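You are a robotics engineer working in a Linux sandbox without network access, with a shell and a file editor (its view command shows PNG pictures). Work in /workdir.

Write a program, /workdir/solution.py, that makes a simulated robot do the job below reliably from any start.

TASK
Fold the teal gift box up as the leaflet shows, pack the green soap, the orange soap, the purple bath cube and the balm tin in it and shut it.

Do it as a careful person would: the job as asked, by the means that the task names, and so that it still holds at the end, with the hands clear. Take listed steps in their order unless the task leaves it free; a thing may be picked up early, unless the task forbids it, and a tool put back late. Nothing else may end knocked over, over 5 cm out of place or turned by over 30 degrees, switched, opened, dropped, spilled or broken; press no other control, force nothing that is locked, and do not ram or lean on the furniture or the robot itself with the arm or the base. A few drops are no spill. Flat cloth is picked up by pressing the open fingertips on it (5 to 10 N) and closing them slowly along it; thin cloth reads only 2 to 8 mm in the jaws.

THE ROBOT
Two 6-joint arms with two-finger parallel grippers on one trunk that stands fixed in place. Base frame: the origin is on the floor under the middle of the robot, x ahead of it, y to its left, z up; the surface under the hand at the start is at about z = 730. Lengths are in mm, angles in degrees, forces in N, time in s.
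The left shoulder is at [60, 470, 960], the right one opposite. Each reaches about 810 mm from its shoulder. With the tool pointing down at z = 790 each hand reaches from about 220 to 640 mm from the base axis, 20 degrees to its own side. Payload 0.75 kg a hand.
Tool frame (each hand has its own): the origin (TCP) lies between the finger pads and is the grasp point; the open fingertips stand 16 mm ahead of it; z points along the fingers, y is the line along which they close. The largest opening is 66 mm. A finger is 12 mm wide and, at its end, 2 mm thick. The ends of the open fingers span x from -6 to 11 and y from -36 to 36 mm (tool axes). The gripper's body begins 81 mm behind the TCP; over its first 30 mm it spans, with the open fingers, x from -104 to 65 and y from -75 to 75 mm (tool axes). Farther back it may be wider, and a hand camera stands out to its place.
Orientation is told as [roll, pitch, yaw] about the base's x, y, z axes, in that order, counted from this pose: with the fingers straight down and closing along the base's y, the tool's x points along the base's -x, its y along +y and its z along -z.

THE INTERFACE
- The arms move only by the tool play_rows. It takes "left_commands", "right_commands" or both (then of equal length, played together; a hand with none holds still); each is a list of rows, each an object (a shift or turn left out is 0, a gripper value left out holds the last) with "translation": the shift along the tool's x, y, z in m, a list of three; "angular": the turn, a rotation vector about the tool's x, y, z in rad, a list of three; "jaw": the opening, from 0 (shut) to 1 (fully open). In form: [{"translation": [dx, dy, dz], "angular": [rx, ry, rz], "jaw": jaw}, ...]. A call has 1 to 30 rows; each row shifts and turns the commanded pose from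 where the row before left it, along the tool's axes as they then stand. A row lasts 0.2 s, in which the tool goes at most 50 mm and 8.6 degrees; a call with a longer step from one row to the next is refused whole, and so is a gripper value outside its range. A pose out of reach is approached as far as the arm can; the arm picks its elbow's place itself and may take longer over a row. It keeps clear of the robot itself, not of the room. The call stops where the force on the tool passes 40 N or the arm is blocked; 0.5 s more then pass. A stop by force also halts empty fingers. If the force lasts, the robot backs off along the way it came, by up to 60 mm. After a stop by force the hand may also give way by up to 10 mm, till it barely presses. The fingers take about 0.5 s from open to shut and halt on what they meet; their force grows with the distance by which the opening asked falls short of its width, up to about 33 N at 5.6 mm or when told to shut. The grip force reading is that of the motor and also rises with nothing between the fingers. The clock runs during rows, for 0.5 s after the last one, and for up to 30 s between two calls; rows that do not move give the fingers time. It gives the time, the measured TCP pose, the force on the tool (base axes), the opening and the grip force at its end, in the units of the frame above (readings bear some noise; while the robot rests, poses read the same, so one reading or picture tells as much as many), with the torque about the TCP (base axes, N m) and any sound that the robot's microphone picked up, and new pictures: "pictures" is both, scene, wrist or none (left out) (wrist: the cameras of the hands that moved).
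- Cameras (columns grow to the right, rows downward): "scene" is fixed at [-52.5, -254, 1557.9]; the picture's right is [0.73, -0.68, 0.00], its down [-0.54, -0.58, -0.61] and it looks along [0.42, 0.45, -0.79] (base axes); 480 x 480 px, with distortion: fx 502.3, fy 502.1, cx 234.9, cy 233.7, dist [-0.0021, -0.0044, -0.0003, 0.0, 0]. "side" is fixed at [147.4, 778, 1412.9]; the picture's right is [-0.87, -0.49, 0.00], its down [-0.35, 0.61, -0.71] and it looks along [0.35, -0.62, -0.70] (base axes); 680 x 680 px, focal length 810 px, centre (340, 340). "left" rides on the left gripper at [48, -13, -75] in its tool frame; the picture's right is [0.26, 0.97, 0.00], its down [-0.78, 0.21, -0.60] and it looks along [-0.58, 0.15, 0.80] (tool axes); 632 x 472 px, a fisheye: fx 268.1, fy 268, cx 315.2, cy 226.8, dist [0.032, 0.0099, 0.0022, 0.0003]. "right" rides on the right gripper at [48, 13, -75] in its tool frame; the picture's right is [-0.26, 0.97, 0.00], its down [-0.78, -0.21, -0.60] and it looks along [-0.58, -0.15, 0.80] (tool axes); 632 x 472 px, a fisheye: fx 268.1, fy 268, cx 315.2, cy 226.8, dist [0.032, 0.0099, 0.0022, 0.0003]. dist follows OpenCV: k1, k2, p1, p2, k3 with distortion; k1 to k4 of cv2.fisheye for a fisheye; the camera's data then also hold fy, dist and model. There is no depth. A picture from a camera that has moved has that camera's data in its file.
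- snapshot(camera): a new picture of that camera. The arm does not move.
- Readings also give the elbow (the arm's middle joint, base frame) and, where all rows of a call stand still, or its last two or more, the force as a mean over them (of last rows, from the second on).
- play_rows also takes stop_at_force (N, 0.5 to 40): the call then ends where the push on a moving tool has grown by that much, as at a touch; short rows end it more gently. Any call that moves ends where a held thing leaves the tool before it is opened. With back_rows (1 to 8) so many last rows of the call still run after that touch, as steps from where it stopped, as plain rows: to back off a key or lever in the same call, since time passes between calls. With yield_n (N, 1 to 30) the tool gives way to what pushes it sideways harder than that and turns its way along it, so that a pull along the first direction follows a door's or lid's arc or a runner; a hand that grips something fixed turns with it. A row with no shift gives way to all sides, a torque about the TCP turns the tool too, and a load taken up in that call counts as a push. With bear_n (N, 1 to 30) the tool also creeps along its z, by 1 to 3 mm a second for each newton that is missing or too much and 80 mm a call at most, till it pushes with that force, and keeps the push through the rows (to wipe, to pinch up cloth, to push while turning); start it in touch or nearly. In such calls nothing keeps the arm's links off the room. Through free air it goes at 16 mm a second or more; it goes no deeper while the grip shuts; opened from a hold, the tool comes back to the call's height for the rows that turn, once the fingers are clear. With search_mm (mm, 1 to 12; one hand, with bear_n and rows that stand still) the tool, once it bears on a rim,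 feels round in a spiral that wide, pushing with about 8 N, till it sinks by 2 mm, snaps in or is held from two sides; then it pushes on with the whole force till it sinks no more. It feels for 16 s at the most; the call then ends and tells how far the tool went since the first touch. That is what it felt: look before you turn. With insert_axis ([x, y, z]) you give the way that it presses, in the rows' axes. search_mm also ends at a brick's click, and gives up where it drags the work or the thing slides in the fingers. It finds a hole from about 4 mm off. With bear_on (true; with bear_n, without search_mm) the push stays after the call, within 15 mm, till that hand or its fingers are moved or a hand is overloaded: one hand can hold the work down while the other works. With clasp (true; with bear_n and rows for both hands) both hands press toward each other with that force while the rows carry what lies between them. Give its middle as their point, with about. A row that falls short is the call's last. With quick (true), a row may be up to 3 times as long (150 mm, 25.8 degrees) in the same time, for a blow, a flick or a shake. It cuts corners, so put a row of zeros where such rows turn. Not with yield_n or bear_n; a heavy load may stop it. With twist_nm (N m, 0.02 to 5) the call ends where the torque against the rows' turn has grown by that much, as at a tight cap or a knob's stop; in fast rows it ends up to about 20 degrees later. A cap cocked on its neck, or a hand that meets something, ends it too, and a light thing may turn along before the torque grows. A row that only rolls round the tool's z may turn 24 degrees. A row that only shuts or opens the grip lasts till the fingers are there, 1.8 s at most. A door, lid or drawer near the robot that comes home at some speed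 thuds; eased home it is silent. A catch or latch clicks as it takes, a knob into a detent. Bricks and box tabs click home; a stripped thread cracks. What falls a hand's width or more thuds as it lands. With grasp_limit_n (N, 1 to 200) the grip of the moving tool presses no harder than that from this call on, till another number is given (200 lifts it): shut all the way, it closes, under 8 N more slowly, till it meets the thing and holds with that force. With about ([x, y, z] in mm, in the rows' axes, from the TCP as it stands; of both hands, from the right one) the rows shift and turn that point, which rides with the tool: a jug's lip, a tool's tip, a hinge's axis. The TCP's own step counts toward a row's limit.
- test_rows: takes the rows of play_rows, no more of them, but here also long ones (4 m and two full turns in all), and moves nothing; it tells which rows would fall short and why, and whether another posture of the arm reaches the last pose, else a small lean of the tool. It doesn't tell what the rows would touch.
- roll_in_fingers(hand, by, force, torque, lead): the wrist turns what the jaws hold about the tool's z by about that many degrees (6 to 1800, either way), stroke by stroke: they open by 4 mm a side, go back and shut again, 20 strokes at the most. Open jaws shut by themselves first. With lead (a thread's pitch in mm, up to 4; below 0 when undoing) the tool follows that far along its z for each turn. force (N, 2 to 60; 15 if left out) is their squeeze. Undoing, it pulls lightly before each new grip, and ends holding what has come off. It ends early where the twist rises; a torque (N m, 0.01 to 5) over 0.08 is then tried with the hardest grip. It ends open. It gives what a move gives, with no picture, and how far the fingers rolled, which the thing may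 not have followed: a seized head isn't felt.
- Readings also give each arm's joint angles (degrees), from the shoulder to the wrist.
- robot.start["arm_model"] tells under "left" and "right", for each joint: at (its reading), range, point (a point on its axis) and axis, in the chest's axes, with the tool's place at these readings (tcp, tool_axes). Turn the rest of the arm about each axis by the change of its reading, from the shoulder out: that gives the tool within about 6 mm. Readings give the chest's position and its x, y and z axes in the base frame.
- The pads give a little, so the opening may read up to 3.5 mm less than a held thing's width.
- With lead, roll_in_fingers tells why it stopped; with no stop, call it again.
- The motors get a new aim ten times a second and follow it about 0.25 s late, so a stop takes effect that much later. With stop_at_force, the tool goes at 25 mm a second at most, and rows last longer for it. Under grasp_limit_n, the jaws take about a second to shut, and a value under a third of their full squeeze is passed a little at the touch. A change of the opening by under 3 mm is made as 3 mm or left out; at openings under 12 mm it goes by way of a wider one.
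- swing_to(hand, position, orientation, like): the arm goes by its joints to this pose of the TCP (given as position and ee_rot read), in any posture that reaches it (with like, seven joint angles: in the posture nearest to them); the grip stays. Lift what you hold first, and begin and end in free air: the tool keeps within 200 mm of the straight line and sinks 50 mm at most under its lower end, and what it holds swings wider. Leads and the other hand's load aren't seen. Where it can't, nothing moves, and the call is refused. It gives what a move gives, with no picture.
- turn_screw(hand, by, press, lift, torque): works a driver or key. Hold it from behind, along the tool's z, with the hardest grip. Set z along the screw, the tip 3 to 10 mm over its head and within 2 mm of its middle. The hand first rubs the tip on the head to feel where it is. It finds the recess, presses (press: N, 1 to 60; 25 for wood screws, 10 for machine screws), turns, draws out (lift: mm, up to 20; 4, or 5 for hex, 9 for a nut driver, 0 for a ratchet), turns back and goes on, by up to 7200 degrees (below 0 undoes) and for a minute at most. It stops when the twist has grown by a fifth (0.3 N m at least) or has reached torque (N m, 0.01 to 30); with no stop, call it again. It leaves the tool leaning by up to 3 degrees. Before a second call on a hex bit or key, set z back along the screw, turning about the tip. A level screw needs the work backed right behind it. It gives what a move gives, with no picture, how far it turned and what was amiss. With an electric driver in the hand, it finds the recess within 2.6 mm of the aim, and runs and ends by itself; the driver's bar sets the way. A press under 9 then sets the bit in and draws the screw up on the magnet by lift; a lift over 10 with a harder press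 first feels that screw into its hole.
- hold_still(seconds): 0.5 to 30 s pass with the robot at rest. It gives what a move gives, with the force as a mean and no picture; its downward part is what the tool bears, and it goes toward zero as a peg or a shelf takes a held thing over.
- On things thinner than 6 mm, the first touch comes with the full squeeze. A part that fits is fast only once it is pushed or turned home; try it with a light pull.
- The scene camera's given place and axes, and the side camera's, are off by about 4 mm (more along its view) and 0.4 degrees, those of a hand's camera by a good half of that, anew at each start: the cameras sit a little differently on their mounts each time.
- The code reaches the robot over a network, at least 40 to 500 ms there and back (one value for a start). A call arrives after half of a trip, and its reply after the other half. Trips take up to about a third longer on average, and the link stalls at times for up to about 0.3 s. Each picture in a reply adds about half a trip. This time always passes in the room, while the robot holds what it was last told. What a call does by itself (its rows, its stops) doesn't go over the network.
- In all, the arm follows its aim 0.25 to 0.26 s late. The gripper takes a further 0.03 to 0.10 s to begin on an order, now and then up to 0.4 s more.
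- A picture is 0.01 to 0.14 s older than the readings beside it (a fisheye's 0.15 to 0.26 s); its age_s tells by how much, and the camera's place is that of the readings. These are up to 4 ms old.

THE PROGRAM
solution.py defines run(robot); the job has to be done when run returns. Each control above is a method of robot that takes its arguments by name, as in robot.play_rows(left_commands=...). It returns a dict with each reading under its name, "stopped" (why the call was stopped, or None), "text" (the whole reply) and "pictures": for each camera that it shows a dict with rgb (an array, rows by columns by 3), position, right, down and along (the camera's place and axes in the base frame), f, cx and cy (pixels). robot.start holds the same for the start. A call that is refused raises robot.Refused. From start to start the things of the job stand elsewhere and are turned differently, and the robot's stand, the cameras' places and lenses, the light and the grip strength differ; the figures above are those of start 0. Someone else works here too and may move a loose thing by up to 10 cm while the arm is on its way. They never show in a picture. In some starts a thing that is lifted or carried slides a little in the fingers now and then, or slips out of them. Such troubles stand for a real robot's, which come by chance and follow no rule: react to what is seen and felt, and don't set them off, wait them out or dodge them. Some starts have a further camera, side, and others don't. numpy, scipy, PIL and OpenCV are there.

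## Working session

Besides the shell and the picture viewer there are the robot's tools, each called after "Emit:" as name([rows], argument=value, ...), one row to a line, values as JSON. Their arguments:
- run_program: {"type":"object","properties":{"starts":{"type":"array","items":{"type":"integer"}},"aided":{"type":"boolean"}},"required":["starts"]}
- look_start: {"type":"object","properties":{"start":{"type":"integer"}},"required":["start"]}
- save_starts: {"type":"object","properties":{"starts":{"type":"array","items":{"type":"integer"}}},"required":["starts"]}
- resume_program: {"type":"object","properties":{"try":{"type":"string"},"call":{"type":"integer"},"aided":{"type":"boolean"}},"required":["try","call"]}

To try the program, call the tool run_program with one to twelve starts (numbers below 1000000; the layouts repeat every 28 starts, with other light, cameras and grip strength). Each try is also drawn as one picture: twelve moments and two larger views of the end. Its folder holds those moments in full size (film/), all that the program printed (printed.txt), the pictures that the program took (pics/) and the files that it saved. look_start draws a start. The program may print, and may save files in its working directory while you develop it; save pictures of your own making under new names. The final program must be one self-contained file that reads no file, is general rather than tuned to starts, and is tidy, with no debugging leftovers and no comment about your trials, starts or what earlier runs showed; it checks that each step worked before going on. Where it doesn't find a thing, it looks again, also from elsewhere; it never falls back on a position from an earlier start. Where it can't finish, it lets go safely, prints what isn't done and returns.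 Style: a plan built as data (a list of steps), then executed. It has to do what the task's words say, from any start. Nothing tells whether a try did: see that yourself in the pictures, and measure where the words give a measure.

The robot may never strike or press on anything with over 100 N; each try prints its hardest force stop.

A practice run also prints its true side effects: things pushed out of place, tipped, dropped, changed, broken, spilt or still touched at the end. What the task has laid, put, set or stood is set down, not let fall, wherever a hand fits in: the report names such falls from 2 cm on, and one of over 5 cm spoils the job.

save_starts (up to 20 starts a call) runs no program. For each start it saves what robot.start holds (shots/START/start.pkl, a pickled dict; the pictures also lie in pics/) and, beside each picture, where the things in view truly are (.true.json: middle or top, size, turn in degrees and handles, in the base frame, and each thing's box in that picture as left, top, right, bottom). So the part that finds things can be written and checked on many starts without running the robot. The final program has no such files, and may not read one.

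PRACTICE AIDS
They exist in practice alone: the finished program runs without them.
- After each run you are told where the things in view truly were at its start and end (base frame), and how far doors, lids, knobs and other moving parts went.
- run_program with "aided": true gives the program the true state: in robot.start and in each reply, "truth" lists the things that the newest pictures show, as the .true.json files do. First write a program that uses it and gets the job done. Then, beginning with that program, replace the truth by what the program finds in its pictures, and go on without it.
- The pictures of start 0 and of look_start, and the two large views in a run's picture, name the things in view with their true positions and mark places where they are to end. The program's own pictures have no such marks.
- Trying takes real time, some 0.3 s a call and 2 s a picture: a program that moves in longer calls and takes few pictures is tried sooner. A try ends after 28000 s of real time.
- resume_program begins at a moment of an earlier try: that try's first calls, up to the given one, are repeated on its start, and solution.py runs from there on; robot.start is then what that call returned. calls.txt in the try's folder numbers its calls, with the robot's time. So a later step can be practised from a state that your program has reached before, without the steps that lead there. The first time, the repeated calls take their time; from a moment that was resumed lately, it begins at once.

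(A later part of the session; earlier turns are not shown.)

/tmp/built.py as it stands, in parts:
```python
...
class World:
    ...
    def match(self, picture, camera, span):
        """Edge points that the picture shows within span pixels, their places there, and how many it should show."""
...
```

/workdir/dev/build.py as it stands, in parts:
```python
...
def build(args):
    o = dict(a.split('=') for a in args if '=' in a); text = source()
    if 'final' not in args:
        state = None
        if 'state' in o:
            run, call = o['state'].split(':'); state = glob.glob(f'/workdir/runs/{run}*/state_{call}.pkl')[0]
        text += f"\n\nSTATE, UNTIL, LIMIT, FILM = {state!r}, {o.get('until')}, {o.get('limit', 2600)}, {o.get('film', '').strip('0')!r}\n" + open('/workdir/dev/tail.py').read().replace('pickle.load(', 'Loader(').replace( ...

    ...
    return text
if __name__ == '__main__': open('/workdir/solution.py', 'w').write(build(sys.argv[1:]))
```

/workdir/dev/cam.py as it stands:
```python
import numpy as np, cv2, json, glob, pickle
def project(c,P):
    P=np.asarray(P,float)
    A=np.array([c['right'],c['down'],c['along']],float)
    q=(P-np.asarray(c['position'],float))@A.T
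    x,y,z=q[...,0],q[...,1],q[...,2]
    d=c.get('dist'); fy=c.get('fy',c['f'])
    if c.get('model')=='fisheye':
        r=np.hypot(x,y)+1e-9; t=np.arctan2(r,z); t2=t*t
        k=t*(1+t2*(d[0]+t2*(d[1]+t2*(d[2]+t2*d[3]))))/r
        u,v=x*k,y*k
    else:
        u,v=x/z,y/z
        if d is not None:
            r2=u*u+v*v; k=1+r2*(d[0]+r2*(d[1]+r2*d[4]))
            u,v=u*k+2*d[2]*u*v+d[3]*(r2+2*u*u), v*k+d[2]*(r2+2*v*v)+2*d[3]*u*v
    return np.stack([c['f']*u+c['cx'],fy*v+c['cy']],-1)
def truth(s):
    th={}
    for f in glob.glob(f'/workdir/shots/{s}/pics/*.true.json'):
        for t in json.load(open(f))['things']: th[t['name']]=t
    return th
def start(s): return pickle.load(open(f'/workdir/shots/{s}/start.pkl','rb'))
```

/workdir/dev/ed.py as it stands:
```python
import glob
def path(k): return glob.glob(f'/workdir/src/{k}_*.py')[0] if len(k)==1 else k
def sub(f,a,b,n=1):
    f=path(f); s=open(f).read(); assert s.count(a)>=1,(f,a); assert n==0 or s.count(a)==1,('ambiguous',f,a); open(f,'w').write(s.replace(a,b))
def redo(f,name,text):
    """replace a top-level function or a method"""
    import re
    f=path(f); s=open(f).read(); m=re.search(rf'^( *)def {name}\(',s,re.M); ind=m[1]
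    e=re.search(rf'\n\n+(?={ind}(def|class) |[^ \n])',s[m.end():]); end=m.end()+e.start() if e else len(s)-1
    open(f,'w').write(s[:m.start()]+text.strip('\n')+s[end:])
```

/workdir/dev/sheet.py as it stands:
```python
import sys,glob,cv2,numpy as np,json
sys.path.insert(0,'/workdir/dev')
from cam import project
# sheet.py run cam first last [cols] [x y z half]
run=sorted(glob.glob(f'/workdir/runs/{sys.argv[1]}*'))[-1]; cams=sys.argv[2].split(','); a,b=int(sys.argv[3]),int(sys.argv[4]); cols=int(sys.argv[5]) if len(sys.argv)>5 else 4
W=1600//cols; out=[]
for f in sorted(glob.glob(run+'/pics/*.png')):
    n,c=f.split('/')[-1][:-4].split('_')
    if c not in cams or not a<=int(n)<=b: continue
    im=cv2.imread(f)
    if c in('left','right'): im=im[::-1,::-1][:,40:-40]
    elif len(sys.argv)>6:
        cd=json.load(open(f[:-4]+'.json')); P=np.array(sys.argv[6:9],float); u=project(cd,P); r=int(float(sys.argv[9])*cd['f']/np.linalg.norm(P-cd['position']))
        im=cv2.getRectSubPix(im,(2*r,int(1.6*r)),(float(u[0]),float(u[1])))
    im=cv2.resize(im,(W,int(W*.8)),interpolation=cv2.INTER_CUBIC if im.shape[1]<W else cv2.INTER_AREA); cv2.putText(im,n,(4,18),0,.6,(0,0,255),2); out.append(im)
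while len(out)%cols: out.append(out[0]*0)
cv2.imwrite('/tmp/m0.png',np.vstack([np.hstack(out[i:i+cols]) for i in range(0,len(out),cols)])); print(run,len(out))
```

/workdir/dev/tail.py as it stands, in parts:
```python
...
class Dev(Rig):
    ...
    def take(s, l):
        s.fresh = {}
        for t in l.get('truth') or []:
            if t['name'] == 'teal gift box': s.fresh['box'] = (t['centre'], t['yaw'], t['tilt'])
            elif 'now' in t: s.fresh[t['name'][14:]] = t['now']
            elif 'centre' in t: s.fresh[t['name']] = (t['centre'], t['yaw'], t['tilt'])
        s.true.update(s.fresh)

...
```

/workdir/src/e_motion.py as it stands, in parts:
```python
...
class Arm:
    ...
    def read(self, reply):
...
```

```bash
cd /workdir; python3 - <<'E'
import sys; sys.path.insert(0,'/workdir/dev')
from ed import *
sub('dev/tail.py',"elif 'centre' in t: s.fresh","elif 'centre' in t and 'yaw' in t: s.fresh")
E
cat > dev/tr.py <<'E'
"""tr.py RUN_START [first last] : whole lines in a range, else a digest"""
import sys,glob,re
def lines(key):
    r,s=key.split('_'); return open(glob.glob(f'/workdir/runs/{r}*_start{s}/trace.txt')[0]).read().splitlines()
def squeeze(l,last):
    out=[]
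    for w in l.split():
        m=re.match(r'([a-z]+)=(-?\d+)(?:/(-?\d+))?(?:~(\d+))?$',w)
        if m:
            k=m[1]; v=int(m[2]); t=int(m[3]) if m[3] else v; sp=int(m[4] or 0)
            if abs(v-last.get(k,0))<4 and abs(v-t)<5 and sp<5: continue
            last[k]=v
        out.append(w)
    l=' '.join(out); l=re.sub(r'stopped in row (\d+) \(\w+ hand\): the (held thing left|force on the tool passed its limit at \d+).*',r'r\1 \2',l)
    l=re.sub(r'\[ +','[',l); l=re.sub(r'(stand_up|fold_front|lift_a_side|pack|turn_ears)>(?=\w)','',l); l=l.replace('approach>travel','app').replace('>travel','>tr')
    return re.sub(r'(settle|tr|app|release|withdraw|inspect|approach|grip_card):\d+',r'\1',l)
if __name__=='__main__':
    last={}; rng=list(map(int,sys.argv[2:4]))
    for l in lines(sys.argv[1]):
        n=int(l.split()[0])
        if rng:
            if '##' in l or 'look' in l or rng[0]<=n<=rng[1]: s=squeeze(l,last)
            if rng[0]<=n<=rng[1]: print(re.sub(r' t\d+','',s,1))
        elif re.search('##|FAILED|LOST|MISS|TILT|force on',l):
            s=squeeze(l,last); s=re.sub(r'## (roll the front wall over and lock it|stand up the|turn in|pack the)',lambda m:'## front' if 'roll' in m[0] else '##',s); print(re.sub(r' moved\[.*?\]','',re.sub(r' t\d+','',s,1)))
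E
python3 dev/tr.py 043_1 62 84; for s in 3 5; do echo == $s; python3 dev/tr.py 043_$s; done
```

```text
62 L bend>pinch>grip_card 1 [93 -2 34][0 0 -90] e[2 -2 1] F[13 -6 -4] w1.7
63 L bend:1281 13 [65 -4 19][58 -1 -90] e[2 -4 2] F[3 -2 4] w2.6
65 L bend:1283 7 [89 0 34][5 0 -90] e[-1 0 1] F[-10 6 2] w1.7
66 L bend>release 2 [90 -1 34][2 0 -90] e[1 -1 1] F[-12 5 2] w23.8
67 L bend>withdraw 6 [89 1 119][2 0 -90] e[-1 1 0] F[-2 0 -6] w23.8
68 L inspect>hover>tr 17 [50 0 167][0 -1 1] e[2 -1 3] F[13 -6 -1] w66.1
69 look l inspect 0.98 rs=83 @407 241 -1 moved[0.5 2.3 -0.1] err[11.2 10.1 0.6]
69 ## stand up the left side | @407 241 -1
70 L lever>app 18 [-114 0 26][2 0 -90] e[2 0 1] F[1 -3 5] w66.1
71 look l lever>approach 0.95 @405 240 -1 moved[-2. -1.2 0.2] err[9.2 8.8 0.9]
72 L lever:1236 1 [-112 0 27][2 0 -90] e[5 0 3] F[6 -5 -6] w66.1
73 L lever>settle 4 [-115 2 5][2 1 -90] e[1 2 0] F[-1 2 4] w66.1
74 look l lever>settle 0.89 @405 240 -1 moved[0.1 -0.1 0. ] err[9.3 8.7 0.9]
75 L lever>settle 3 [-116 0 5][1 0 -90] e[0 0 0] F[-2 3 -3] w66.1
76 L lever:1245 4 [-117 1 -1][1 1 -90] e[-1 1 -1] F[-3 4 25] w65.2
77 L lever:1247 1 [-115 1 0][2 0 -90] e[2 1 0] F[-2 5 20] w58.3
78 L lever:1253 13 [-104 1 21][-45 1 -90] e[0 1 -2] F[-15 9 25] w55.1
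79 L lever:1266 3 [-106 -4 26][-37 -1 -90] e[5 -4 0] F[11 -6 -7] w66.1
80 L lever>release 2 [-106 -5 26][-36 -1 -90] e[4 -5 1] F[10 -5 -7] w66.1
81 L lever:1268 3 [-106 -5 89][-23 -1 -90] e[3 -5 2] F[9 -5 -3] w66.1
82 L inspect>hover>tr 18 [46 1 161][0 1 1] e[-2 0 -4] F[-6 3 0] w66.1
83 look l inspect 0.00 LOST ls=20/31~14 @405 240 -1 moved[0. 0. 0.] err[-38.7 -59.3 -89.1] TILT66
84 L inspect>hover>tr 9 [43 21 207][0 0 26] e[0 0 3] F[11 -6 -1] w66.1
== 3
0 ## find the blank | @0 0 0
10 ## lift a side | @524 247 -36
21 ## lift a side | @510 247 -36
38 ## lift a side | ls=17 @513 246 -36
53 ## right side | ls=25~3 @516 244 -36
81 ## right side | rs=4 ls=49~6 @430 236 2
96 ## right side | rs=13 ls=49~6 @425 237 1
102 L lever:1245 4 [114 2 2][2 0 -90] e[-2 2 -1] F[-3 2 1] w66.0 !! r3 force on the tool passed its limit at 40
110 ## right side | rs=28/26~4 ls=49~6 @414 236 1
125 ## left side | rs=86 ls=49~6 @414 241 1
139 ## three ears | ls=85~10 @415 240 1
153 look r acquaint_right:1191 0.55 LOST @361 221 -0 err[4. 3.1 0.8]
157 look r acquaint_right:1191 0.51 LOST @360 218 -1 err[2.6 0.3 0.5]
199 ## the last ear | rfe=87 rbe=88 lbe=88 @356 223 1
227 ## front | lfe=86/88~12 @357 221 1
244 ## front | lfe=93/88 @356 223 -1
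260 ## front | lfe=93/88 @356 224 -1
276 ## front | lfe=93/88 iw=4 @357 231 -2
288 ## front | lfe=93/88 iw=16/19 @356 239 -2
303 ## front | iw=22/26~3 @356 245 -3
336 ## front | fw=23 iw=28~3 @341 209 -2
351 ## front | iw=73~3 @340 209 -3
396 ## right lid wing | rs=90 ls=89 lfe=89 fw=90 wt=90/93 iw=90/87 @334 145 -2
423 ## right lid wing | rlw=15/17~3 @415 176 0
436 ## right lid wing | rlw=25/29~5 @410 173 2
453 ## right lid wing | rlw=85 @409 177 2
470 ## left lid wing | rlw=91 @405 175 2
484 ## left lid wing | llw=20/5~14 @412 171 0
498 look l inspect 0.98 llw=85/5~10 @416 170 -2 err[2.7 3.9 0.2] MISS
498 ## left lid wing | llw=85/5~10 @416 170 -2
500 look l lever>approach 0.61 llw=78/5 @415 169 -2 err[1.8 3.1 0.4] MISS
503 look l lever>settle 0.54 LOST llw=78/5 @415 169 -2 err[1.8 3.1 0.4]
515 look l inspect 0.98 llw=91/5~8 @423 169 -2 err[3.2 3.6 -0.3] MISS
515 ## lid flap | llw=91/5~8 @423 169 -2
517 look l lever>approach 0.98 llw=91/5~8 @423 170 -2 err[3.2 4.7 -0.3] MISS
520 look l lever>settle 1.00 llw=91/5~8 @423 170 -2 err[3.2 4.8 -0.3] MISS
530 look l inspect 0.98 flap=19/22~3 llw=91/5~8 @425 162 -3 err[2.8 4.2 0.2] MISS
530 ## lid flap | llw=91/5~8 @425 162 -3
532 look l bend>pinch>approach 0.98 llw=91/5~8 @425 162 -3 err[2.9 4.2 0.2] MISS
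535 look l bend>pinch>settle 1.00 llw=91/5~8 @425 162 -3 err[3. 4.3 0.2] MISS
544 look l inspect 0.99 flap=55 llw=91/5~8 @426 155 -3 err[3. 3.9 0.2] MISS
544 ## raise the back wall | llw=91/5~8 @426 155 -3
577 ## balm tin | bw=37 llw=87 @341 117 -0
589 FAILED Failed("the balm tin isn't in the jaws") ['pack:1782', 'take:1770']
594 ## balm tin | @341 117 -0
616 ## balm tin | @341 116 -0
631 ## purple bath cube | @342 116 -0
655 ## orange soap | @342 115 -0
677 ## green soap | @341 116 -0
697 ## shut the lid | @340 116 -0
733 look l shut_lid>inspect 0.81 bw=46/49~3 lid=50/48~3 flap=49/48 llw=87/-0 @342 124 0 err[3.3 1. 0. ] MISS
733 ## shut the lid | llw=87/-0 @342 124 0
736 look r hold_front>hold>approach 0.74 llw=87/-0 @342 124 0 err[2.6 0.8 0.1] MISS
769 look l shut_lid>inspect 0.07 LOST bw=48/50~12 lid=48~12 flap=48/45~12 llw=87/-0 @342 124 0 err[23.6 79.8 70.1]
771 look l shut_lid>inspect 0.33 LOST bw=48/50~14 lid=48~14 flap=48/45~14 llw=87/-0 @342 124 0 err[23.6 79.8 70.1]
773 look l shut_lid>inspect 0.34 LOST bw=48/50~22 lid=48~22 flap=48/45~22 llw=87/-0 @342 124 0 err[23.6 79.8 70.1]
775 look l shut_lid>inspect 0.65 bw=102/50 lid=67/48~5 flap=47/45~28 llw=87/-0 @311 86 20 err[-7.1 41.7 89.9] MISS
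775 ## shut the lid | bw=102/50 lid=67/48~5 flap=47/45~28 llw=87/-0 @311 86 20
778 look r hold_front>hold>approach 0.18 LOST bw=102/50 lid=67/48~5 flap=47/45~28 @311 86 20 err[-7.1 41.7 89.9]
811 look l shut_lid>inspect 0.51 LOST bw=48/36~12 lid=48/42~12 flap=48/56~12 llw=87/-0 @311 86 20 err[-18.1 48.7 97.9]
813 look l shut_lid>inspect 0.14 LOST bw=48/36~14 lid=48/42~14 flap=48/56~14 llw=87/-0 @311 86 20 err[-18.1 48.7 97.9]
815 look l shut_lid>inspect 0.15 LOST bw=48/36~22 lid=48/42~22 flap=48/56~22 llw=87/-0 @311 86 20 err[-18.1 48.7 97.9]
817 look l shut_lid>inspect 0.30 LOST bw=48/36~28 lid=48/42~28 flap=48/56~28 llw=87/-0 @311 86 20 err[-18.1 48.7 97.9]
817 FAILED Failed("the box isn't found") ['shut_lid:1643', 'inspect']
819 look l inspect 0.56 bw=36~9 lid=50/42~11 flap=66/56~25 llw=87/-0 @306 3 12 err[-22.6 -34. 89.6] MISS
819 ## shut the lid | bw=36~9 lid=50/42~11 flap=66/56~25 llw=87/-0 @306 3 12
822 look r hold_front>hold>approach 0.00 LOST bw=36~9 lid=50~11 flap=66~25 @306 3 12 err[-22.6 -34. 89.6]
839 FAILED Failed("a pose is out of the left arm's reach") ['shut_lid:1629', 'follow:783', 'postures:763']
847 look l inspect 0.41 LOST bw=80~20 lid=45/42~25 flap=66/56~25 llw=87/-0 @306 3 12 err[-22.6 -34. 89.6]
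849 look l inspect 0.40 LOST bw=80~21 lid=45/42~26 flap=66/56~26 llw=87/-0 @306 3 12 err[-22.6 -34. 89.6]
851 look l inspect 0.35 LOST bw=80~27 lid=45/42~31 flap=66/56~31 llw=87/-0 @306 3 12 err[-22.6 -34. 89.6]
853 look l inspect 0.32 LOST bw=80~33 lid=45/42~36 flap=66/56~36 llw=87/-0 @306 3 12 err[-22.6 -34. 89.6]
853 ## end bw=80~33 lid=45/42~36 flap=66/56~36 llw=87/-0 @306 3 12
== 5
0 ## find the blank | @0 0 0
10 ## lift a side | @373 208 168
26 ## lift a side | ls=15 @363 212 169
41 ## right side | ls=26~3 @356 213 170
72 ## right side | rs=17 ls=48/51~7 @419 238 3
87 ## right side | rs=31/29~5 ls=48/50~7 @415 238 3
102 ## left side | rs=86 ls=48/50~7 @417 239 3
116 ## three ears | ls=85/83~10 @418 241 4
130 look r acquaint_right:1191 0.57 @351 216 2 err[1.7 -0.2 0.5] MISS
134 look r acquaint_right:1191 0.55 LOST @350 216 1 err[0.9 -0.3 0.3]
136 look r hold>approach 0.45 LOST @350 216 1 err[0.9 -0.3 0.3]
175 ## the last ear | rfe=87 rbe=86/88 lbe=88 @356 211 -1
203 ## front | lfe=86~12 @360 208 -2
220 ## front | lfe=91/87 iw=5 @360 211 -2
235 ## front | @360 217 -2
250 ## front | @361 223 -2
265 ## front | @361 225 -2
280 ## front | @361 229 -3
295 ## front | iw=14/17 @362 235 -3
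307 ## front | lfe=91/86 iw=23/26~3 @362 244 -3
340 ## front | fw=23/25 iw=28~3 @342 196 -0
346 FAILED Failed('the left hand is held off its place') ['fold_front:1544', 'curl:1416', 'settle']
350 ## front | @341 196 -1
365 ## front | fw=18~3 iw=75/77~3 @337 193 -2
395 look l press_tabs>approach 0.54 LOST ls=89 fw=90 wt=55 iw=125 @337 150 -2 err[2. 0. -1.6] TILT4
411 ## front | fw=51 wt=27/31~9 iw=87/81~8 @334 131 1
434 look r roll_over>approach 0.49 LOST wt=25/31~7 iw=89/81~6 @340 197 0 err[-0.7 -1.3 -0.6]
454 look l press_tabs>approach 0.62 fw=88/90 wt=56/55 iw=125 @342 143 2 err[0.6 -6.6 0.2] TILT4
468 ## right lid wing | rs=90 wt=90 iw=90 @339 145 2
470 look l carry>pinch>approach 0.55 LOST @339 145 2 err[-0.1 -3.5 -0.4]
499 ## right lid wing | rlw=20/22~4 @425 171 3
516 ## right lid wing | rlw=85 @427 174 3
533 ## left lid wing | rlw=92 @422 173 3
549 ## left lid wing | llw=20/0~14 @420 172 3
566 look l inspect 0.98 llw=85/0~10 @420 172 3 err[-0.1 -1. -0.3] MISS
566 ## left lid wing | llw=85/0~10 @420 172 3
568 look l lever>approach 0.62 llw=84/0 @420 170 3 err[0.4 -3.3 -0.2] MISS
571 look l lever>settle 0.42 LOST llw=84/0 @420 170 3 err[0.4 -3.3 -0.2]
583 look l inspect 0.98 llw=91/0~8 @424 171 2 err[-0.7 -1. -0.5] MISS
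583 ## lid flap | llw=91/0~8 @424 171 2
585 look l lever>approach 0.98 llw=91/0~8 @424 172 2 err[-1.1 -0.3 -0.6] MISS
588 look l lever>settle 1.00 llw=91/0~8 @424 172 2 err[-1.1 -0.3 -0.6] MISS
599 look l inspect 0.99 flap=7 llw=91/0~8 @429 162 2 err[-0.7 -1.1 0. ] MISS
599 ## lid flap | llw=91/0~8 @429 162 2
601 look l lever>approach 1.00 llw=91/0~8 @429 162 2 err[-1.2 -0.8 -0. ] MISS
604 look l lever>settle 1.00 llw=91/0~8 @429 162 2 err[-1. -0.9 -0. ] MISS
615 look l inspect 0.98 flap=23/26~3 llw=91/0~8 @431 150 2 err[-0.9 -1. -0.4] MISS
615 ## lid flap | llw=91/0~8 @431 150 2
617 look l bend>pinch>approach 0.98 llw=91/0~8 @431 150 2 err[-1.4 -1.3 -0.4] MISS
620 look l bend>pinch>settle 1.00 llw=91/0~8 @431 150 2 err[-1.3 -1.1 -0.4] MISS
632 look l inspect 1.00 flap=51 llw=91/0~8 @438 141 2 err[-1.2 -1.6 -0.6] MISS
632 ## raise the back wall | llw=91/0~8 @438 141 2
634 look l carry>pinch>approach 0.47 LOST llw=91~8 @438 141 2 err[-1.2 -1.6 -0.6]
669 ## balm tin | bw=38 llw=95 @342 118 1
688 ## balm tin | @343 118 1
705 ## purple bath cube | @345 118 1
729 look l pack:1797 0.14 LOST @345 118 1 err[3.9 -21.8 5. ]
730 ## orange soap | @345 118 1
752 ## orange soap | @338 125 -1
769 ## green soap | @340 125 -1
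788 ## green soap | @338 126 -1
797 FAILED Failed('a finger has landed on the green soap') ['pack:1782', 'take:1765']
801 ## green soap | @337 125 -0
811 FAILED Failed("the green soap isn't where it was") ['pack:1782', 'take:1757']
815 ## green soap | @336 125 -0
837 ## shut the lid | @339 126 -1
873 ## shut the lid | bw=50/48~5 lid=44/49~6 flap=32/26~4 @335 137 1
876 look r hold_front>hold>approach 0.70 flap=31/26 llw=95/-1 @337 138 1 err[0.6 -1.9 -0.3] MISS
906 look l shut_lid>inspect 0.00 LOST bw=48/50~12 lid=48/50~12 flap=48/22~12 llw=95/-1 @337 138 1 err[14.6 101.1 67.7]
908 look l shut_lid>inspect 0.03 LOST bw=48/50~14 lid=48/50~14 flap=48/22~14 llw=95/-1 @337 138 1 err[14.6 101.1 67.7]
910 look l shut_lid>inspect 0.52 LOST bw=48/50~22 lid=48/50~22 flap=48/22~22 llw=95/-1 @337 138 1 err[14.6 101.1 67.7]
912 look l shut_lid>inspect 0.03 LOST bw=48/50~28 lid=48/50~28 flap=48/22~28 llw=95/-1 @337 138 1 err[14.6 101.1 67.7]
912 FAILED Failed("the box isn't found") ['shut_lid:1643', 'inspect']
914 look l inspect 0.41 LOST bw=48/50~28 lid=48/50~28 flap=48/22~28 llw=95/-1 @337 138 1 err[14.6 101.1 67.7]
916 look l inspect 0.47 LOST bw=48/50~29 lid=48/50~29 flap=48/22~29 llw=95/-1 @337 138 1 err[14.6 101.1 67.7]
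918 look l inspect 0.49 LOST bw=48/50~34 lid=48/50~34 flap=48/22~34 llw=95/-1 @337 138 1 err[14.6 101.1 67.7]
920 look l inspect 0.44 LOST bw=48/50~38 lid=48/50~38 flap=48/22~38 llw=95/-1 @337 138 1 err[14.6 101.1 67.7]
920 ## end bw=48/50~38 lid=48/50~38 flap=48/22~38 llw=95/-1 @337 138 1/workdir/dev/tr.py:23: DeprecationWarning: 'count' is passed as positional argument
  if rng[0]<=n<=rng[1]: print(re.sub(r' t\d+','',s,1))
/workdir/dev/tr.py:25: DeprecationWarning: 'count' is passed as positional argument
  s=squeeze(l,last); s=re.sub(r'## (roll the front wall over and lock it|stand up the|turn in|pack the)',lambda m:'## front' if 'roll' in m[0] else '##',s); print(re.sub(r' moved\[.*?\]','',re.sub(r' t\d+','',s,1)))
/workdir/dev/tr.py:25: DeprecationWarning: 'count' is passed as positional argument
  s=squeeze(l,last); s=re.sub(r'## (roll the front wall over and lock it|stand up the|turn in|pack the)',lambda m:'## front' if 'roll' in m[0] else '##',s); print(re.sub(r' moved\[.*?\]','',re.sub(r' t\d+','',s,1)))
```

```bash
cd /workdir; sed -i "s/,'',s,1))/,'',s,count=1))/; s/'',s,1)))/'',s,count=1)))/" dev/tr.py; cat > dev/levers.py <<'E'
import sys,glob,re
for d in sorted(sum((glob.glob(f'/workdir/runs/{r}_start*') for r in sys.argv[1:]),[])):
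    L=open(d+'/trace.txt').read().splitlines(); cur=None; true={}
    def ang(l): return {k:int(t or v) for k,v,t in re.findall(r' ([a-z]+)=(-?\d+)(?:/(-?\d+))?',l)}
    for l in L:
        if '##' in l:
            if cur and cur['rows']:
                r=cur['rows']; x,y=r[0][1][:2]; p='iw' if y<-100 else 'flap' if y>215 else ('r' if x>0 else 'l')+('s' if abs(y)<60 else 'lw')
                print(d[14:].replace('start',''),cur['n'],p,ang(cur['l']).get(p,0),'->',ang(l).get(p,0),'yaw',r[0][2][1:],' | '.join(f"z{a[1][2]} F{a[3]} w{a[4]:.0f}{a[5]}" for a in r))
            cur=dict(l=l,n=l.split()[0],rows=[])
        m=re.search(r'lever:(\d+) (\d+) \[(.*?)\]\[(.*?)\] e\[(.*?)\] F\[(.*?)\] w([\d.]+)( !!)?',l)
        if m and cur:
            pos=list(map(int,m[3].split())); F=list(map(int,m[6].split()))
            if cur['rows'] and cur.get('done') or not cur['rows'] and pos[2]>12: continue
            if cur['rows'] and (F[2]<0 or float(m[7])>65 and pos[2]>20): cur['done']=1; continue
            cur['rows'].append((m[1],pos,list(map(int,m[4].split())),F[2],float(m[7]),'!' if m[8] else ''))
E
python3 dev/levers.py 042 043 | awk '$4<14' | sort -k3,3 -s | cut -c3-110
```

```text
2_19 485 flap 0 -> 19 yaw [1, 0] z0 F20 w61 | z0 F17 w56 | z20 F21 w50 | z17 F0 w40!
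3_13 685 flap 0 -> 24 yaw [0, 0] z0 F23 w61 | z0 F22 w56 | z19 F24 w48 | z19 F3 w41!
3_25 610 flap 0 -> 18 yaw [0, 0] z1 F20 w61 | z0 F21 w56 | z20 F25 w50 | z17 F2 w40!
3_3 515 flap 0 -> 22 yaw [1, 0] z0 F21 w61 | z-1 F23 w56 | z17 F17 w45
3_4 538 flap 0 -> 19 yaw [0, 0] z0 F14 w61 | z0 F16 w55 | z19 F20 w49 | z18 F0 w41!
3_5 583 flap 0 -> 7 yaw [1, 0] z0 F17 w61 | z0 F18 w53 | z15 F10 w39
3_5 599 flap 7 -> 26 yaw [1, 0] z1 F14 w66 | z19 F13 w47 | z17 F1 w44!
2_19 213 iw 0 -> 2 yaw [0, 0] z-1 F14 w66 | z-1 F15 w61 | z19 F8 w46
2_19 230 iw 2 -> 17 yaw [0, 0] z-1 F21 w66 | z-1 F23 w62 | z21 F13 w52 | z22 F1 w48!
3_13 314 iw 0 -> 5 yaw [0, 0] z0 F23 w65 | z0 F18 w62 | z18 F10 w44
3_13 330 iw 5 -> 7 yaw [0, 0] z1 F20 w66 | z19 F13 w46
3_13 345 iw 7 -> 7 yaw [0, 0] z1 F19 w66 | z17 F14 w44
3_13 360 iw 7 -> 7 yaw [1, 0] z2 F18 w66 | z18 F15 w45
3_13 375 iw 7 -> 17 yaw [0, 0] z2 F19 w66 | z21 F13 w49
3_2 181 iw 0 -> 4 yaw [0, 0] z-1 F19 w65 | z-1 F16 w60 | z20 F9 w47
3_2 198 iw 4 -> 8 yaw [0, 0] z0 F17 w66 | z19 F13 w47
3_2 213 iw 8 -> 22 yaw [0, 0] z1 F21 w66 | z22 F14 w51
3_25 231 iw 0 -> 2 yaw [0, 0] z-1 F18 w66 | z-1 F19 w62 | z19 F8 w48
3_25 248 iw 2 -> 3 yaw [1, 0] z0 F23 w66 | z18 F15 w46
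3_25 263 iw 3 -> 3 yaw [1, 0] z0 F17 w66 | z18 F10 w47
3_25 278 iw 3 -> 4 yaw [1, 0] z0 F18 w66 | z18 F9 w46
3_25 293 iw 4 -> 2 yaw [1, 0] z0 F19 w66 | z18 F6 w44
3_25 308 iw 2 -> 3 yaw [0, 0] z0 F20 w66 | z18 F8 w47
3_25 323 iw 3 -> 4 yaw [0, 0] z0 F17 w66 | z18 F8 w45
3_25 338 iw 4 -> 3 yaw [1, 0] z0 F14 w66 | z18 F10 w46
3_25 353 iw 3 -> 15 yaw [0, 0] z0 F16 w66 | z21 F10 w50
3_3 227 iw 0 -> 0 yaw [0, 0] z-1 F12 w66 | z-1 F10 w58 | z18 F8 w45
3_3 244 iw 0 -> 0 yaw [0, 0] z-1 F14 w65 | z-1 F15 w59 | z18 F11 w46
3_3 260 iw 0 -> 4 yaw [0, 0] z0 F18 w65 | z-1 F15 w59 | z18 F9 w48
3_3 276 iw 4 -> 19 yaw [0, 0] z-1 F21 w66 | z20 F14 w52
3_4 218 iw 0 -> 1 yaw [0, 0] z-1 F15 w66 | z-1 F17 w61 | z18 F8 w46
3_4 235 iw 1 -> 18 yaw [0, 0] z0 F19 w65 | z0 F19 w62 | z20 F13 w51
3_5 203 iw 0 -> 5 yaw [0, 0] z0 F18 w65 | z0 F16 w61 | z18 F11 w48
3_5 220 iw 5 -> 6 yaw [0, 0] z1 F16 w66 | z17 F9 w44
3_5 235 iw 6 -> 6 yaw [1, 0] z1 F15 w66 | z17 F9 w45
3_5 250 iw 6 -> 7 yaw [1, 0] z1 F15 w66 | z18 F8 w47
3_5 265 iw 7 -> 8 yaw [0, 0] z1 F18 w66 | z16 F9 w43
3_5 280 iw 8 -> 17 yaw [0, 0] z1 F19 w66 | z19 F13 w50
3_8 205 iw 0 -> 14 yaw [0, 0] z-1 F16 w66 | z-1 F15 w60 | z20 F11 w53 | z18 F2 w46!
2_19 435 llw 0 -> 20 yaw [0, -90] z1 F17 w62 | z0 F20 w58 | z20 F26 w52 | z17 F3 w41!
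3_13 640 llw 0 -> 18 yaw [0, 90] z-1 F20 w61 | z-1 F16 w55 | z19 F28 w50 | z17 F3 w41!
3_25 563 llw 0 -> 24 yaw [-1, 90] z0 F24 w61 | z0 F20 w54 | z19 F25 w48 | z20 F1 w42!
3_3 470 llw 0 -> 5 yaw [-1, 90] z-1 F14 w61 | z-1 F10 w54 | z15 F12 w39
3_3 498 llw 5 -> 5 yaw [0, 90] z2 F15 w45 | z12 F19 w37 | z1 F9 w0
3_4 491 llw 0 -> 23 yaw [0, -90] z0 F12 w62 | z-1 F10 w54 | z18 F22 w46 | z23 F1 w42!
3_5 533 llw 0 -> 0 yaw [0, 90] z0 F22 w61 | z0 F18 w55 | z16 F16 w40
3_5 566 llw 0 -> 0 yaw [0, 90] z2 F20 w40 | z12 F21 w38 | z1 F11 w0
2_0 72 ls 0 -> 3 yaw [0, -90] z0 F19 w65 | z0 F16 w58 | z18 F13 w45
2_0 88 ls 3 -> 20 yaw [1, -90] z1 F26 w65 | z18 F4 w46! | z18 F18 w46
2_19 92 ls 0 -> 17 yaw [0, -89] z1 F28 w65 | z1 F25 w60 | z22 F26 w56 | z19 F3 w46!
3_1 69 ls 0 -> 31 yaw [1, -90] z-1 F25 w65 | z0 F20 w58 | z21 F25 w55
3_13 10 ls 0 -> 10 yaw [0, 90] z0 F16 w66 | z0 F18 w60 | z19 F19 w48
3_13 26 ls 10 -> 11 yaw [0, 90] z3 F20 w65 | z19 F16 w46
3_13 41 ls 11 -> 23 yaw [0, 90] z3 F21 w66 | z22 F27 w55
3_2 59 ls 0 -> 20 yaw [1, -90] z0 F17 w65 | z0 F15 w58 | z21 F23 w52
3_25 101 ls 0 -> 23 yaw [0, -90] z0 F19 w65 | z0 F18 w58 | z22 F25 w54 | z25 F1 w47!
3_3 21 ls 0 -> 17 yaw [0, 90] z0 F20 w65 | z0 F16 w59 | z21 F22 w54 | z19 F2 w46!
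3_4 10 ls 0 -> 18 yaw [0, -90] z0 F17 w66 | z0 F16 w58 | z22 F23 w55 | z20 F0 w46!
3_5 10 ls 0 -> 15 yaw [0, 90] z0 F20 w64 | z0 F18 w58 | z18 F10 w46
3_8 22 ls 0 -> 22 yaw [0, 90] z0 F27 w66 | z1 F24 w60 | z22 F18 w52 | z20 F5 w47!
2_19 359 rlw 0 -> 17 yaw [13, -90] z1 F13 w62 | z0 F13 w55 | z16 F10 w40
3_13 581 rlw 0 -> 19 yaw [13, -90] z1 F21 w61 | z1 F18 w54 | z17 F2 w41! | z17 F13 w39
3_25 490 rlw 0 -> 18 yaw [13, -90] z2 F20 w62 | z2 F19 w55 | z16 F12 w40
3_3 396 rlw 0 -> 17 yaw [13, -90] z1 F16 w62 | z1 F14 w55 | z16 F11 w42
3_4 415 rlw 0 -> 8 yaw [13, -90] z0 F20 w62 | z1 F19 w57 | z17 F14 w42
3_4 447 rlw 8 -> 10 yaw [13, -89] z3 F18 w66 | z17 F14 w39
3_4 462 rlw 10 -> 28 yaw [13, -89] z3 F16 w66 | z19 F13 w43
3_5 468 rlw 0 -> 22 yaw [12, -90] z0 F22 w61 | z0 F20 w55 | z18 F16 w44
2_0 10 rs 0 -> 4 yaw [0, 90] z1 F21 w66 | z1 F19 w60 | z19 F13 w47
2_0 26 rs 4 -> 19 yaw [0, 90] z2 F26 w66 | z18 F4 w51! | z22 F18 w48
2_19 19 rs 0 -> 11 yaw [0, -90] z0 F15 w66 | z0 F18 w59 | z18 F12 w48
2_19 35 rs 11 -> 16 yaw [0, -90] z3 F18 w66 | z18 F12 w46
3_1 10 rs 0 -> 12 yaw [13, -90] z1 F20 w65 | z1 F20 w59 | z17 F14 w46
3_1 26 rs 12 -> 23 yaw [13, -89] z3 F21 w66 | z20 F14 w50
3_13 53 rs 0 -> 0 yaw [0, -90] z0 F17 w66 | z0 F17 w59 | z19 F8 w46
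3_13 81 rs 0 -> 0 yaw [0, -90] z0 F16 w66 | z0 F17 w58 | z20 F11 w48
3_13 97 rs 0 -> 7 yaw [0, -90] z0 F19 w66 | z0 F20 w59 | z19 F13 w47
3_13 113 rs 7 -> 14 yaw [0, -90] z1 F16 w66 | z19 F14 w48
3_2 10 rs 0 -> 20 yaw [1, -90] z-1 F15 w66 | z-1 F13 w60 | z19 F3 w48! | z19 F8 w47
3_25 10 rs 0 -> 5 yaw [13, -90] z1 F18 w66 | z1 F15 w60 | z18 F11 w47
3_25 26 rs 5 -> 12 yaw [13, -90] z2 F17 w66 | z17 F10 w43
3_25 41 rs 12 -> 15 yaw [13, -89] z4 F20 w66 | z17 F10 w44
3_3 53 rs 0 -> 4 yaw [0, -90] z-2 F17 w65 | z-1 F14 w61 | z18 F10 w48
3_3 81 rs 4 -> 13 yaw [0, -91] z0 F19 w66 | z18 F11 w47
3_3 96 rs 13 -> 26 yaw [0, -90] z2 F1 w66! | z1 F13 w66 | z20 F13 w50
3_4 27 rs 0 -> 8 yaw [0, -90] z0 F21 w65 | z0 F20 w61 | z19 F16 w48
3_4 55 rs 8 -> 17 yaw [0, -90] z2 F20 w66 | z18 F16 w47
3_5 41 rs 0 -> 17 yaw [0, -90] z-1 F16 w65 | z-1 F18 w60 | z18 F0 w46! | z17 F10 w46
3_8 36 rs 0 -> 16 yaw [0, -90] z-1 F17 w66 | z-1 F17 w61 | z21 F11 w53
```

```bash
cd /workdir; sed -i 's/^import sys,glob,re/import sys,glob,re,warnings; warnings.simplefilter("ignore")/' dev/tr.py; python3 dev/tr.py 043_3 698 729 | sed 's/shut_lid>//; s/llw=-*[0-9]*//; s/rlw=8.//'; python3 dev/tr.py 043_5 838 870 | grep -E 'film|hold:' | sed 's/shut_lid>//; s/llw=-*[0-9]*//'; ls runs/043_start3/pics | grep -E 'side|scene' | grep png | sort -n | tail -62 | head -24 | tr '\n' ' '
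```

```text
698 R park>tr 17 [-31 -406 210][1 -1 0] e[-3 0 11] F[8 7 -1] w66.0
699 R hold>app 22 [-66 -51 110][2 -47 90] e[4 3 11] F[-2 -5 4] w66.0
700 look r hold_front>hold>approach 0.76 @340 116 -0 moved[-0. 0.3 0.1] err[2.3 0.5 -0.2]
701 R hold_front>hold:1019 1 [-66 -52 109][2 -47 90] e[4 2 9] F[-5 -9 3] w0.0
702 R hold_front>hold>settle 6 [-67 -51 73][2 -46 90] e[3 2 7] F[-4 -9 5] w0.0
703 R hold_front>hold>settle 3 [-67 -51 71][2 -47 90] e[3 3 5] F[-2 -4 4] w0.0
704 R hold_front>hold>settle 3 [-68 -51 70][3 -46 89] e[2 3 4] F[0 -1 3] w0.0
705 R hold_front>hold>settle 3 [-68 -52 68][3 -46 88] e[2 2 2] F[0 2 3] w0.0
706 R hold_front>hold:1021 5 [-71 -57 55][3 -45 89] e[-1 -3 -2] F[-3 -6 13] w0.0
707 L tr 15 [63 238 72][-51 0 0] e[5 -1 1] F[2 2 4] w0.0
708 L shut_lid:1617 5 [61 195 87][-51 0 0] e[3 -1 4] F[10 1 -6] w0.0
709 film shut_lid:1617 ([338.0, 116.0, 731.0], 0.0, 0)
710 L shut_lid:1621 22 [57 11 99][-44 0 0] e[-1 2 1] F[-8 7 4] w0.0
711 film shut_lid:1621 lid=49  ([338.0, 116.0, 731.0], 0.0, 0)
712 L shut_lid:1623 6 [58 -11 120][-44 0 0] e[0 4 0] F[-1 3 -7] w66.0
713 film shut_lid:1623 ([340.0, 114.0, 731.0], -2.0, 0)
714 L shut_lid:1625 12 [58 -13 101][-4 0 0] e[0 0 3] F[-10 9 2] w43.9
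715 film shut_lid:1625 lid=58 flap=100 ([340.0, 114.0, 731.0], -2.0, 0)
716 R shut_lid:1627 4 [-70 -66 51][4 -46 89] e[0 -2 3] F[-2 -3 5] w0.0
717 film shut_lid:1627 flap=94 ([340.0, 118.0, 731.0], -1.0, 0)
718 L shut_lid:1629 8 [59 -24 78][17 -1 1] e[1 1 8] F[-12 15 9] w44.9
719 film shut_lid:1629 lid=68 ([340.0, 122.0, 731.0], 0.0, 0)
720 L shut_lid:1630 8 [58 -30 89][-23 0 0] e[0 -1 2] F[10 -9 -3] w55.8
721 film shut_lid:1630 lid=76 flap=69 ([339.0, 123.0, 731.0], 0.0, 0)
722 R shut_lid:1631 2 [-69 -104 81][5 -46 88] e[-2 -3 -1] F[5 10 -6] w0.0
723 film shut_lid:1631 flap=57 ([339.0, 123.0, 731.0], 0.0, 0)
724 R park>tr 24 [-30 -405 210][1 -1 0] e[-2 1 11] F[9 7 -1] w66.0
725 L shut_lid:1633 7 [59 -34 61][-4 0 0] e[1 1 4] F[-11 12 6] w56.1
726 film shut_lid:1633 flap=35 ([339.0, 123.0, 731.0], 0.0, 0)
727 L withdraw 7 [59 -34 167][-4 0 0] e[1 1 -2] F[-1 1 -6] w55.8
729 film wait:793 bw=49 lid=48 flap=48 ([339.0, 123.0, 731.0], 0.0, 0)
841 R hold_front>hold:1019 1 [-69 -54 99][3 -46 89] e[1 -1 -1] F[-4 -9 2] w0.0
846 R hold_front>hold:1021 5 [-71 -55 57][3 -46 89] e[-1 -1 -1] F[-5 -9 15] w0.0
849 film shut_lid:1617 ([337.0, 127.0, 731.0], -1.0, 0)
851 film shut_lid:1621 lid=51 ([338.0, 128.0, 731.0], -1.0, 0)
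853 film shut_lid:1623 flap=41 ([338.0, 128.0, 731.0], -1.0, 0)
855 film shut_lid:1625 lid=62 flap=102 ([338.0, 128.0, 731.0], -1.0, 0)
857 film shut_lid:1627 flap=94 ([337.0, 132.0, 731.0], 0.0, 0)
859 film shut_lid:1629 lid=80 flap=70 ([335.0, 141.0, 731.0], 2.0, 0)
861 film shut_lid:1630 flap=56 ([335.0, 140.0, 731.0], 1.0, 0)
863 film shut_lid:1631 ([335.0, 140.0, 731.0], 1.0, 0)
866 film shut_lid:1633 flap=2 ([336.0, 140.0, 731.0], 1.0, 0)
869 film wait:793 bw=75 lid=50 flap=26 ([336.0, 140.0, 731.0], 1.0, 0)
000_scene.png 000_side.png 004_scene.png 005_side.png 639_scene.png 640_side.png 656_scene.png 657_side.png 694_scene.png 695_side.png 718_scene.png 719_side.png 739_scene.png 740_side.png 770_side.png 772_side.png 775_side.png 777_side.png 779_side.png 781_side.png 783_side.png 785_side.png 788_side.png 791_side.png 
```

```bash
cd /workdir; ls dev/old dev/src_old; grep -n -i -A42 'def shut\|def close_lid\|def tuck' runs/040*/solution.py | cut -c1-190 | head -70; python3 dev/sheet.py 043_start3 side 772 791 4 340 130 790 170
```

```text
dev/old:
hull.py
lib.py
mock.py
skills0.py
skills1.py
skills2.py
skills3.py
t1.py
t2.py
t3.py
t4.py
t5.py

dev/src_old:
a_geometry.py
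b_blank.py
c_picture.py
d_world.py
e_motion.py
/workdir/runs/043_start3 12
```

View /tmp/m0.png

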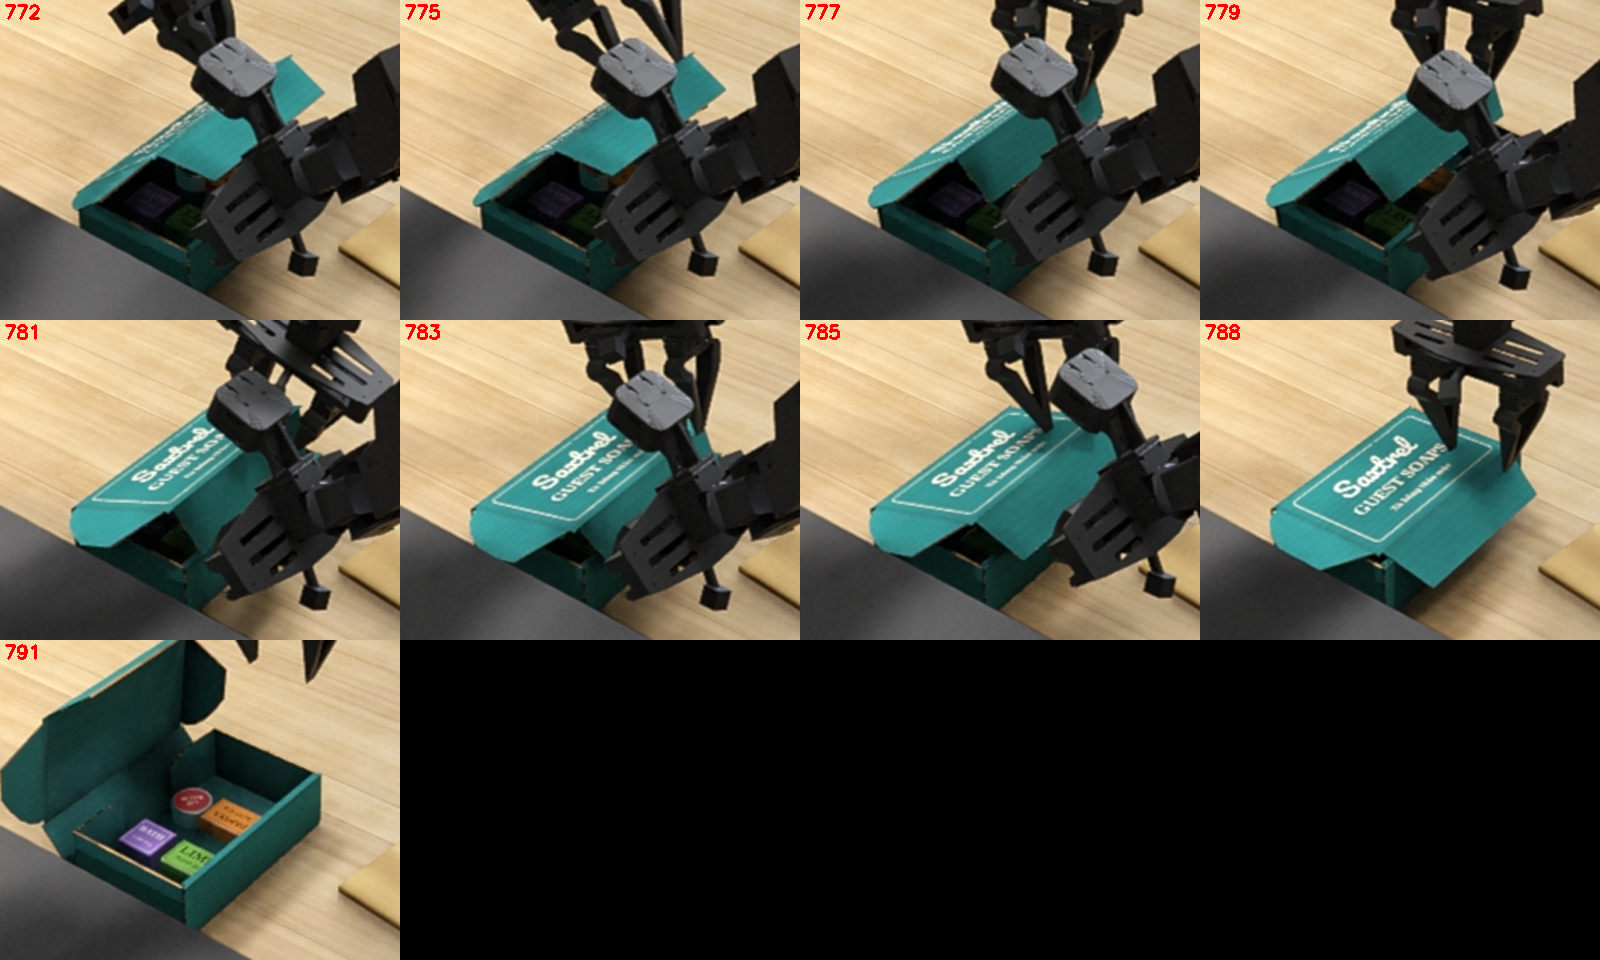

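```bash
cd /workdir; ls runs/040*/ | tr '\n' ' '; grep -n '^def ' runs/040*/solution.py | tail -14 | tr '\n' ' '; tail -52 runs/040*/solution.py | cut -c1-230; tail -22 runs/040*/trace.txt runs/040*/printed.txt 2>/dev/null | cut -c1-200
```

```text
calls.txt film film.png log.pkl pics printed.txt seen.pkl solution.py state_c557.pkl state_c570.pkl state_c588.pkl state_c603.pkl state_c619.pkl state_l.pkl state_m.pkl 3:def run(robot): import sys; sys.path.insert(0,'/workdir/dev')
from skills3 import *
def run(robot):
    g=Dev(robot,state('039','c527')); w=g.world
    try:
        slide(g,(410,185),press=9)
        for p,A,r,goal in(('left lid wing',159,48,86.5),('lid flap',110,48,45)):
            for k in range(4):
                fold(g,p,A,rmax=r if w.angle(p)<35 else 36)
                if w.angle(p)>goal: break
        slide(g,(340,205),press=9); g.save('l')
        g.move(L,shift(0,120,0)@g.goal(L))
        hold(g,R,tool(-70,-56,54.5,167,3,-47),press=10)
        raise_back(g); w.expect('back wall',45,6); w.expect('lid',1,1); g.move(L,shift(-60,0,30)@g.goal(L),jaw=OPEN); g.look(L); a=w.angle('back wall'); print('bw',a); g.save('m')
        shut(g,s=58)
    finally: g.dump()
```

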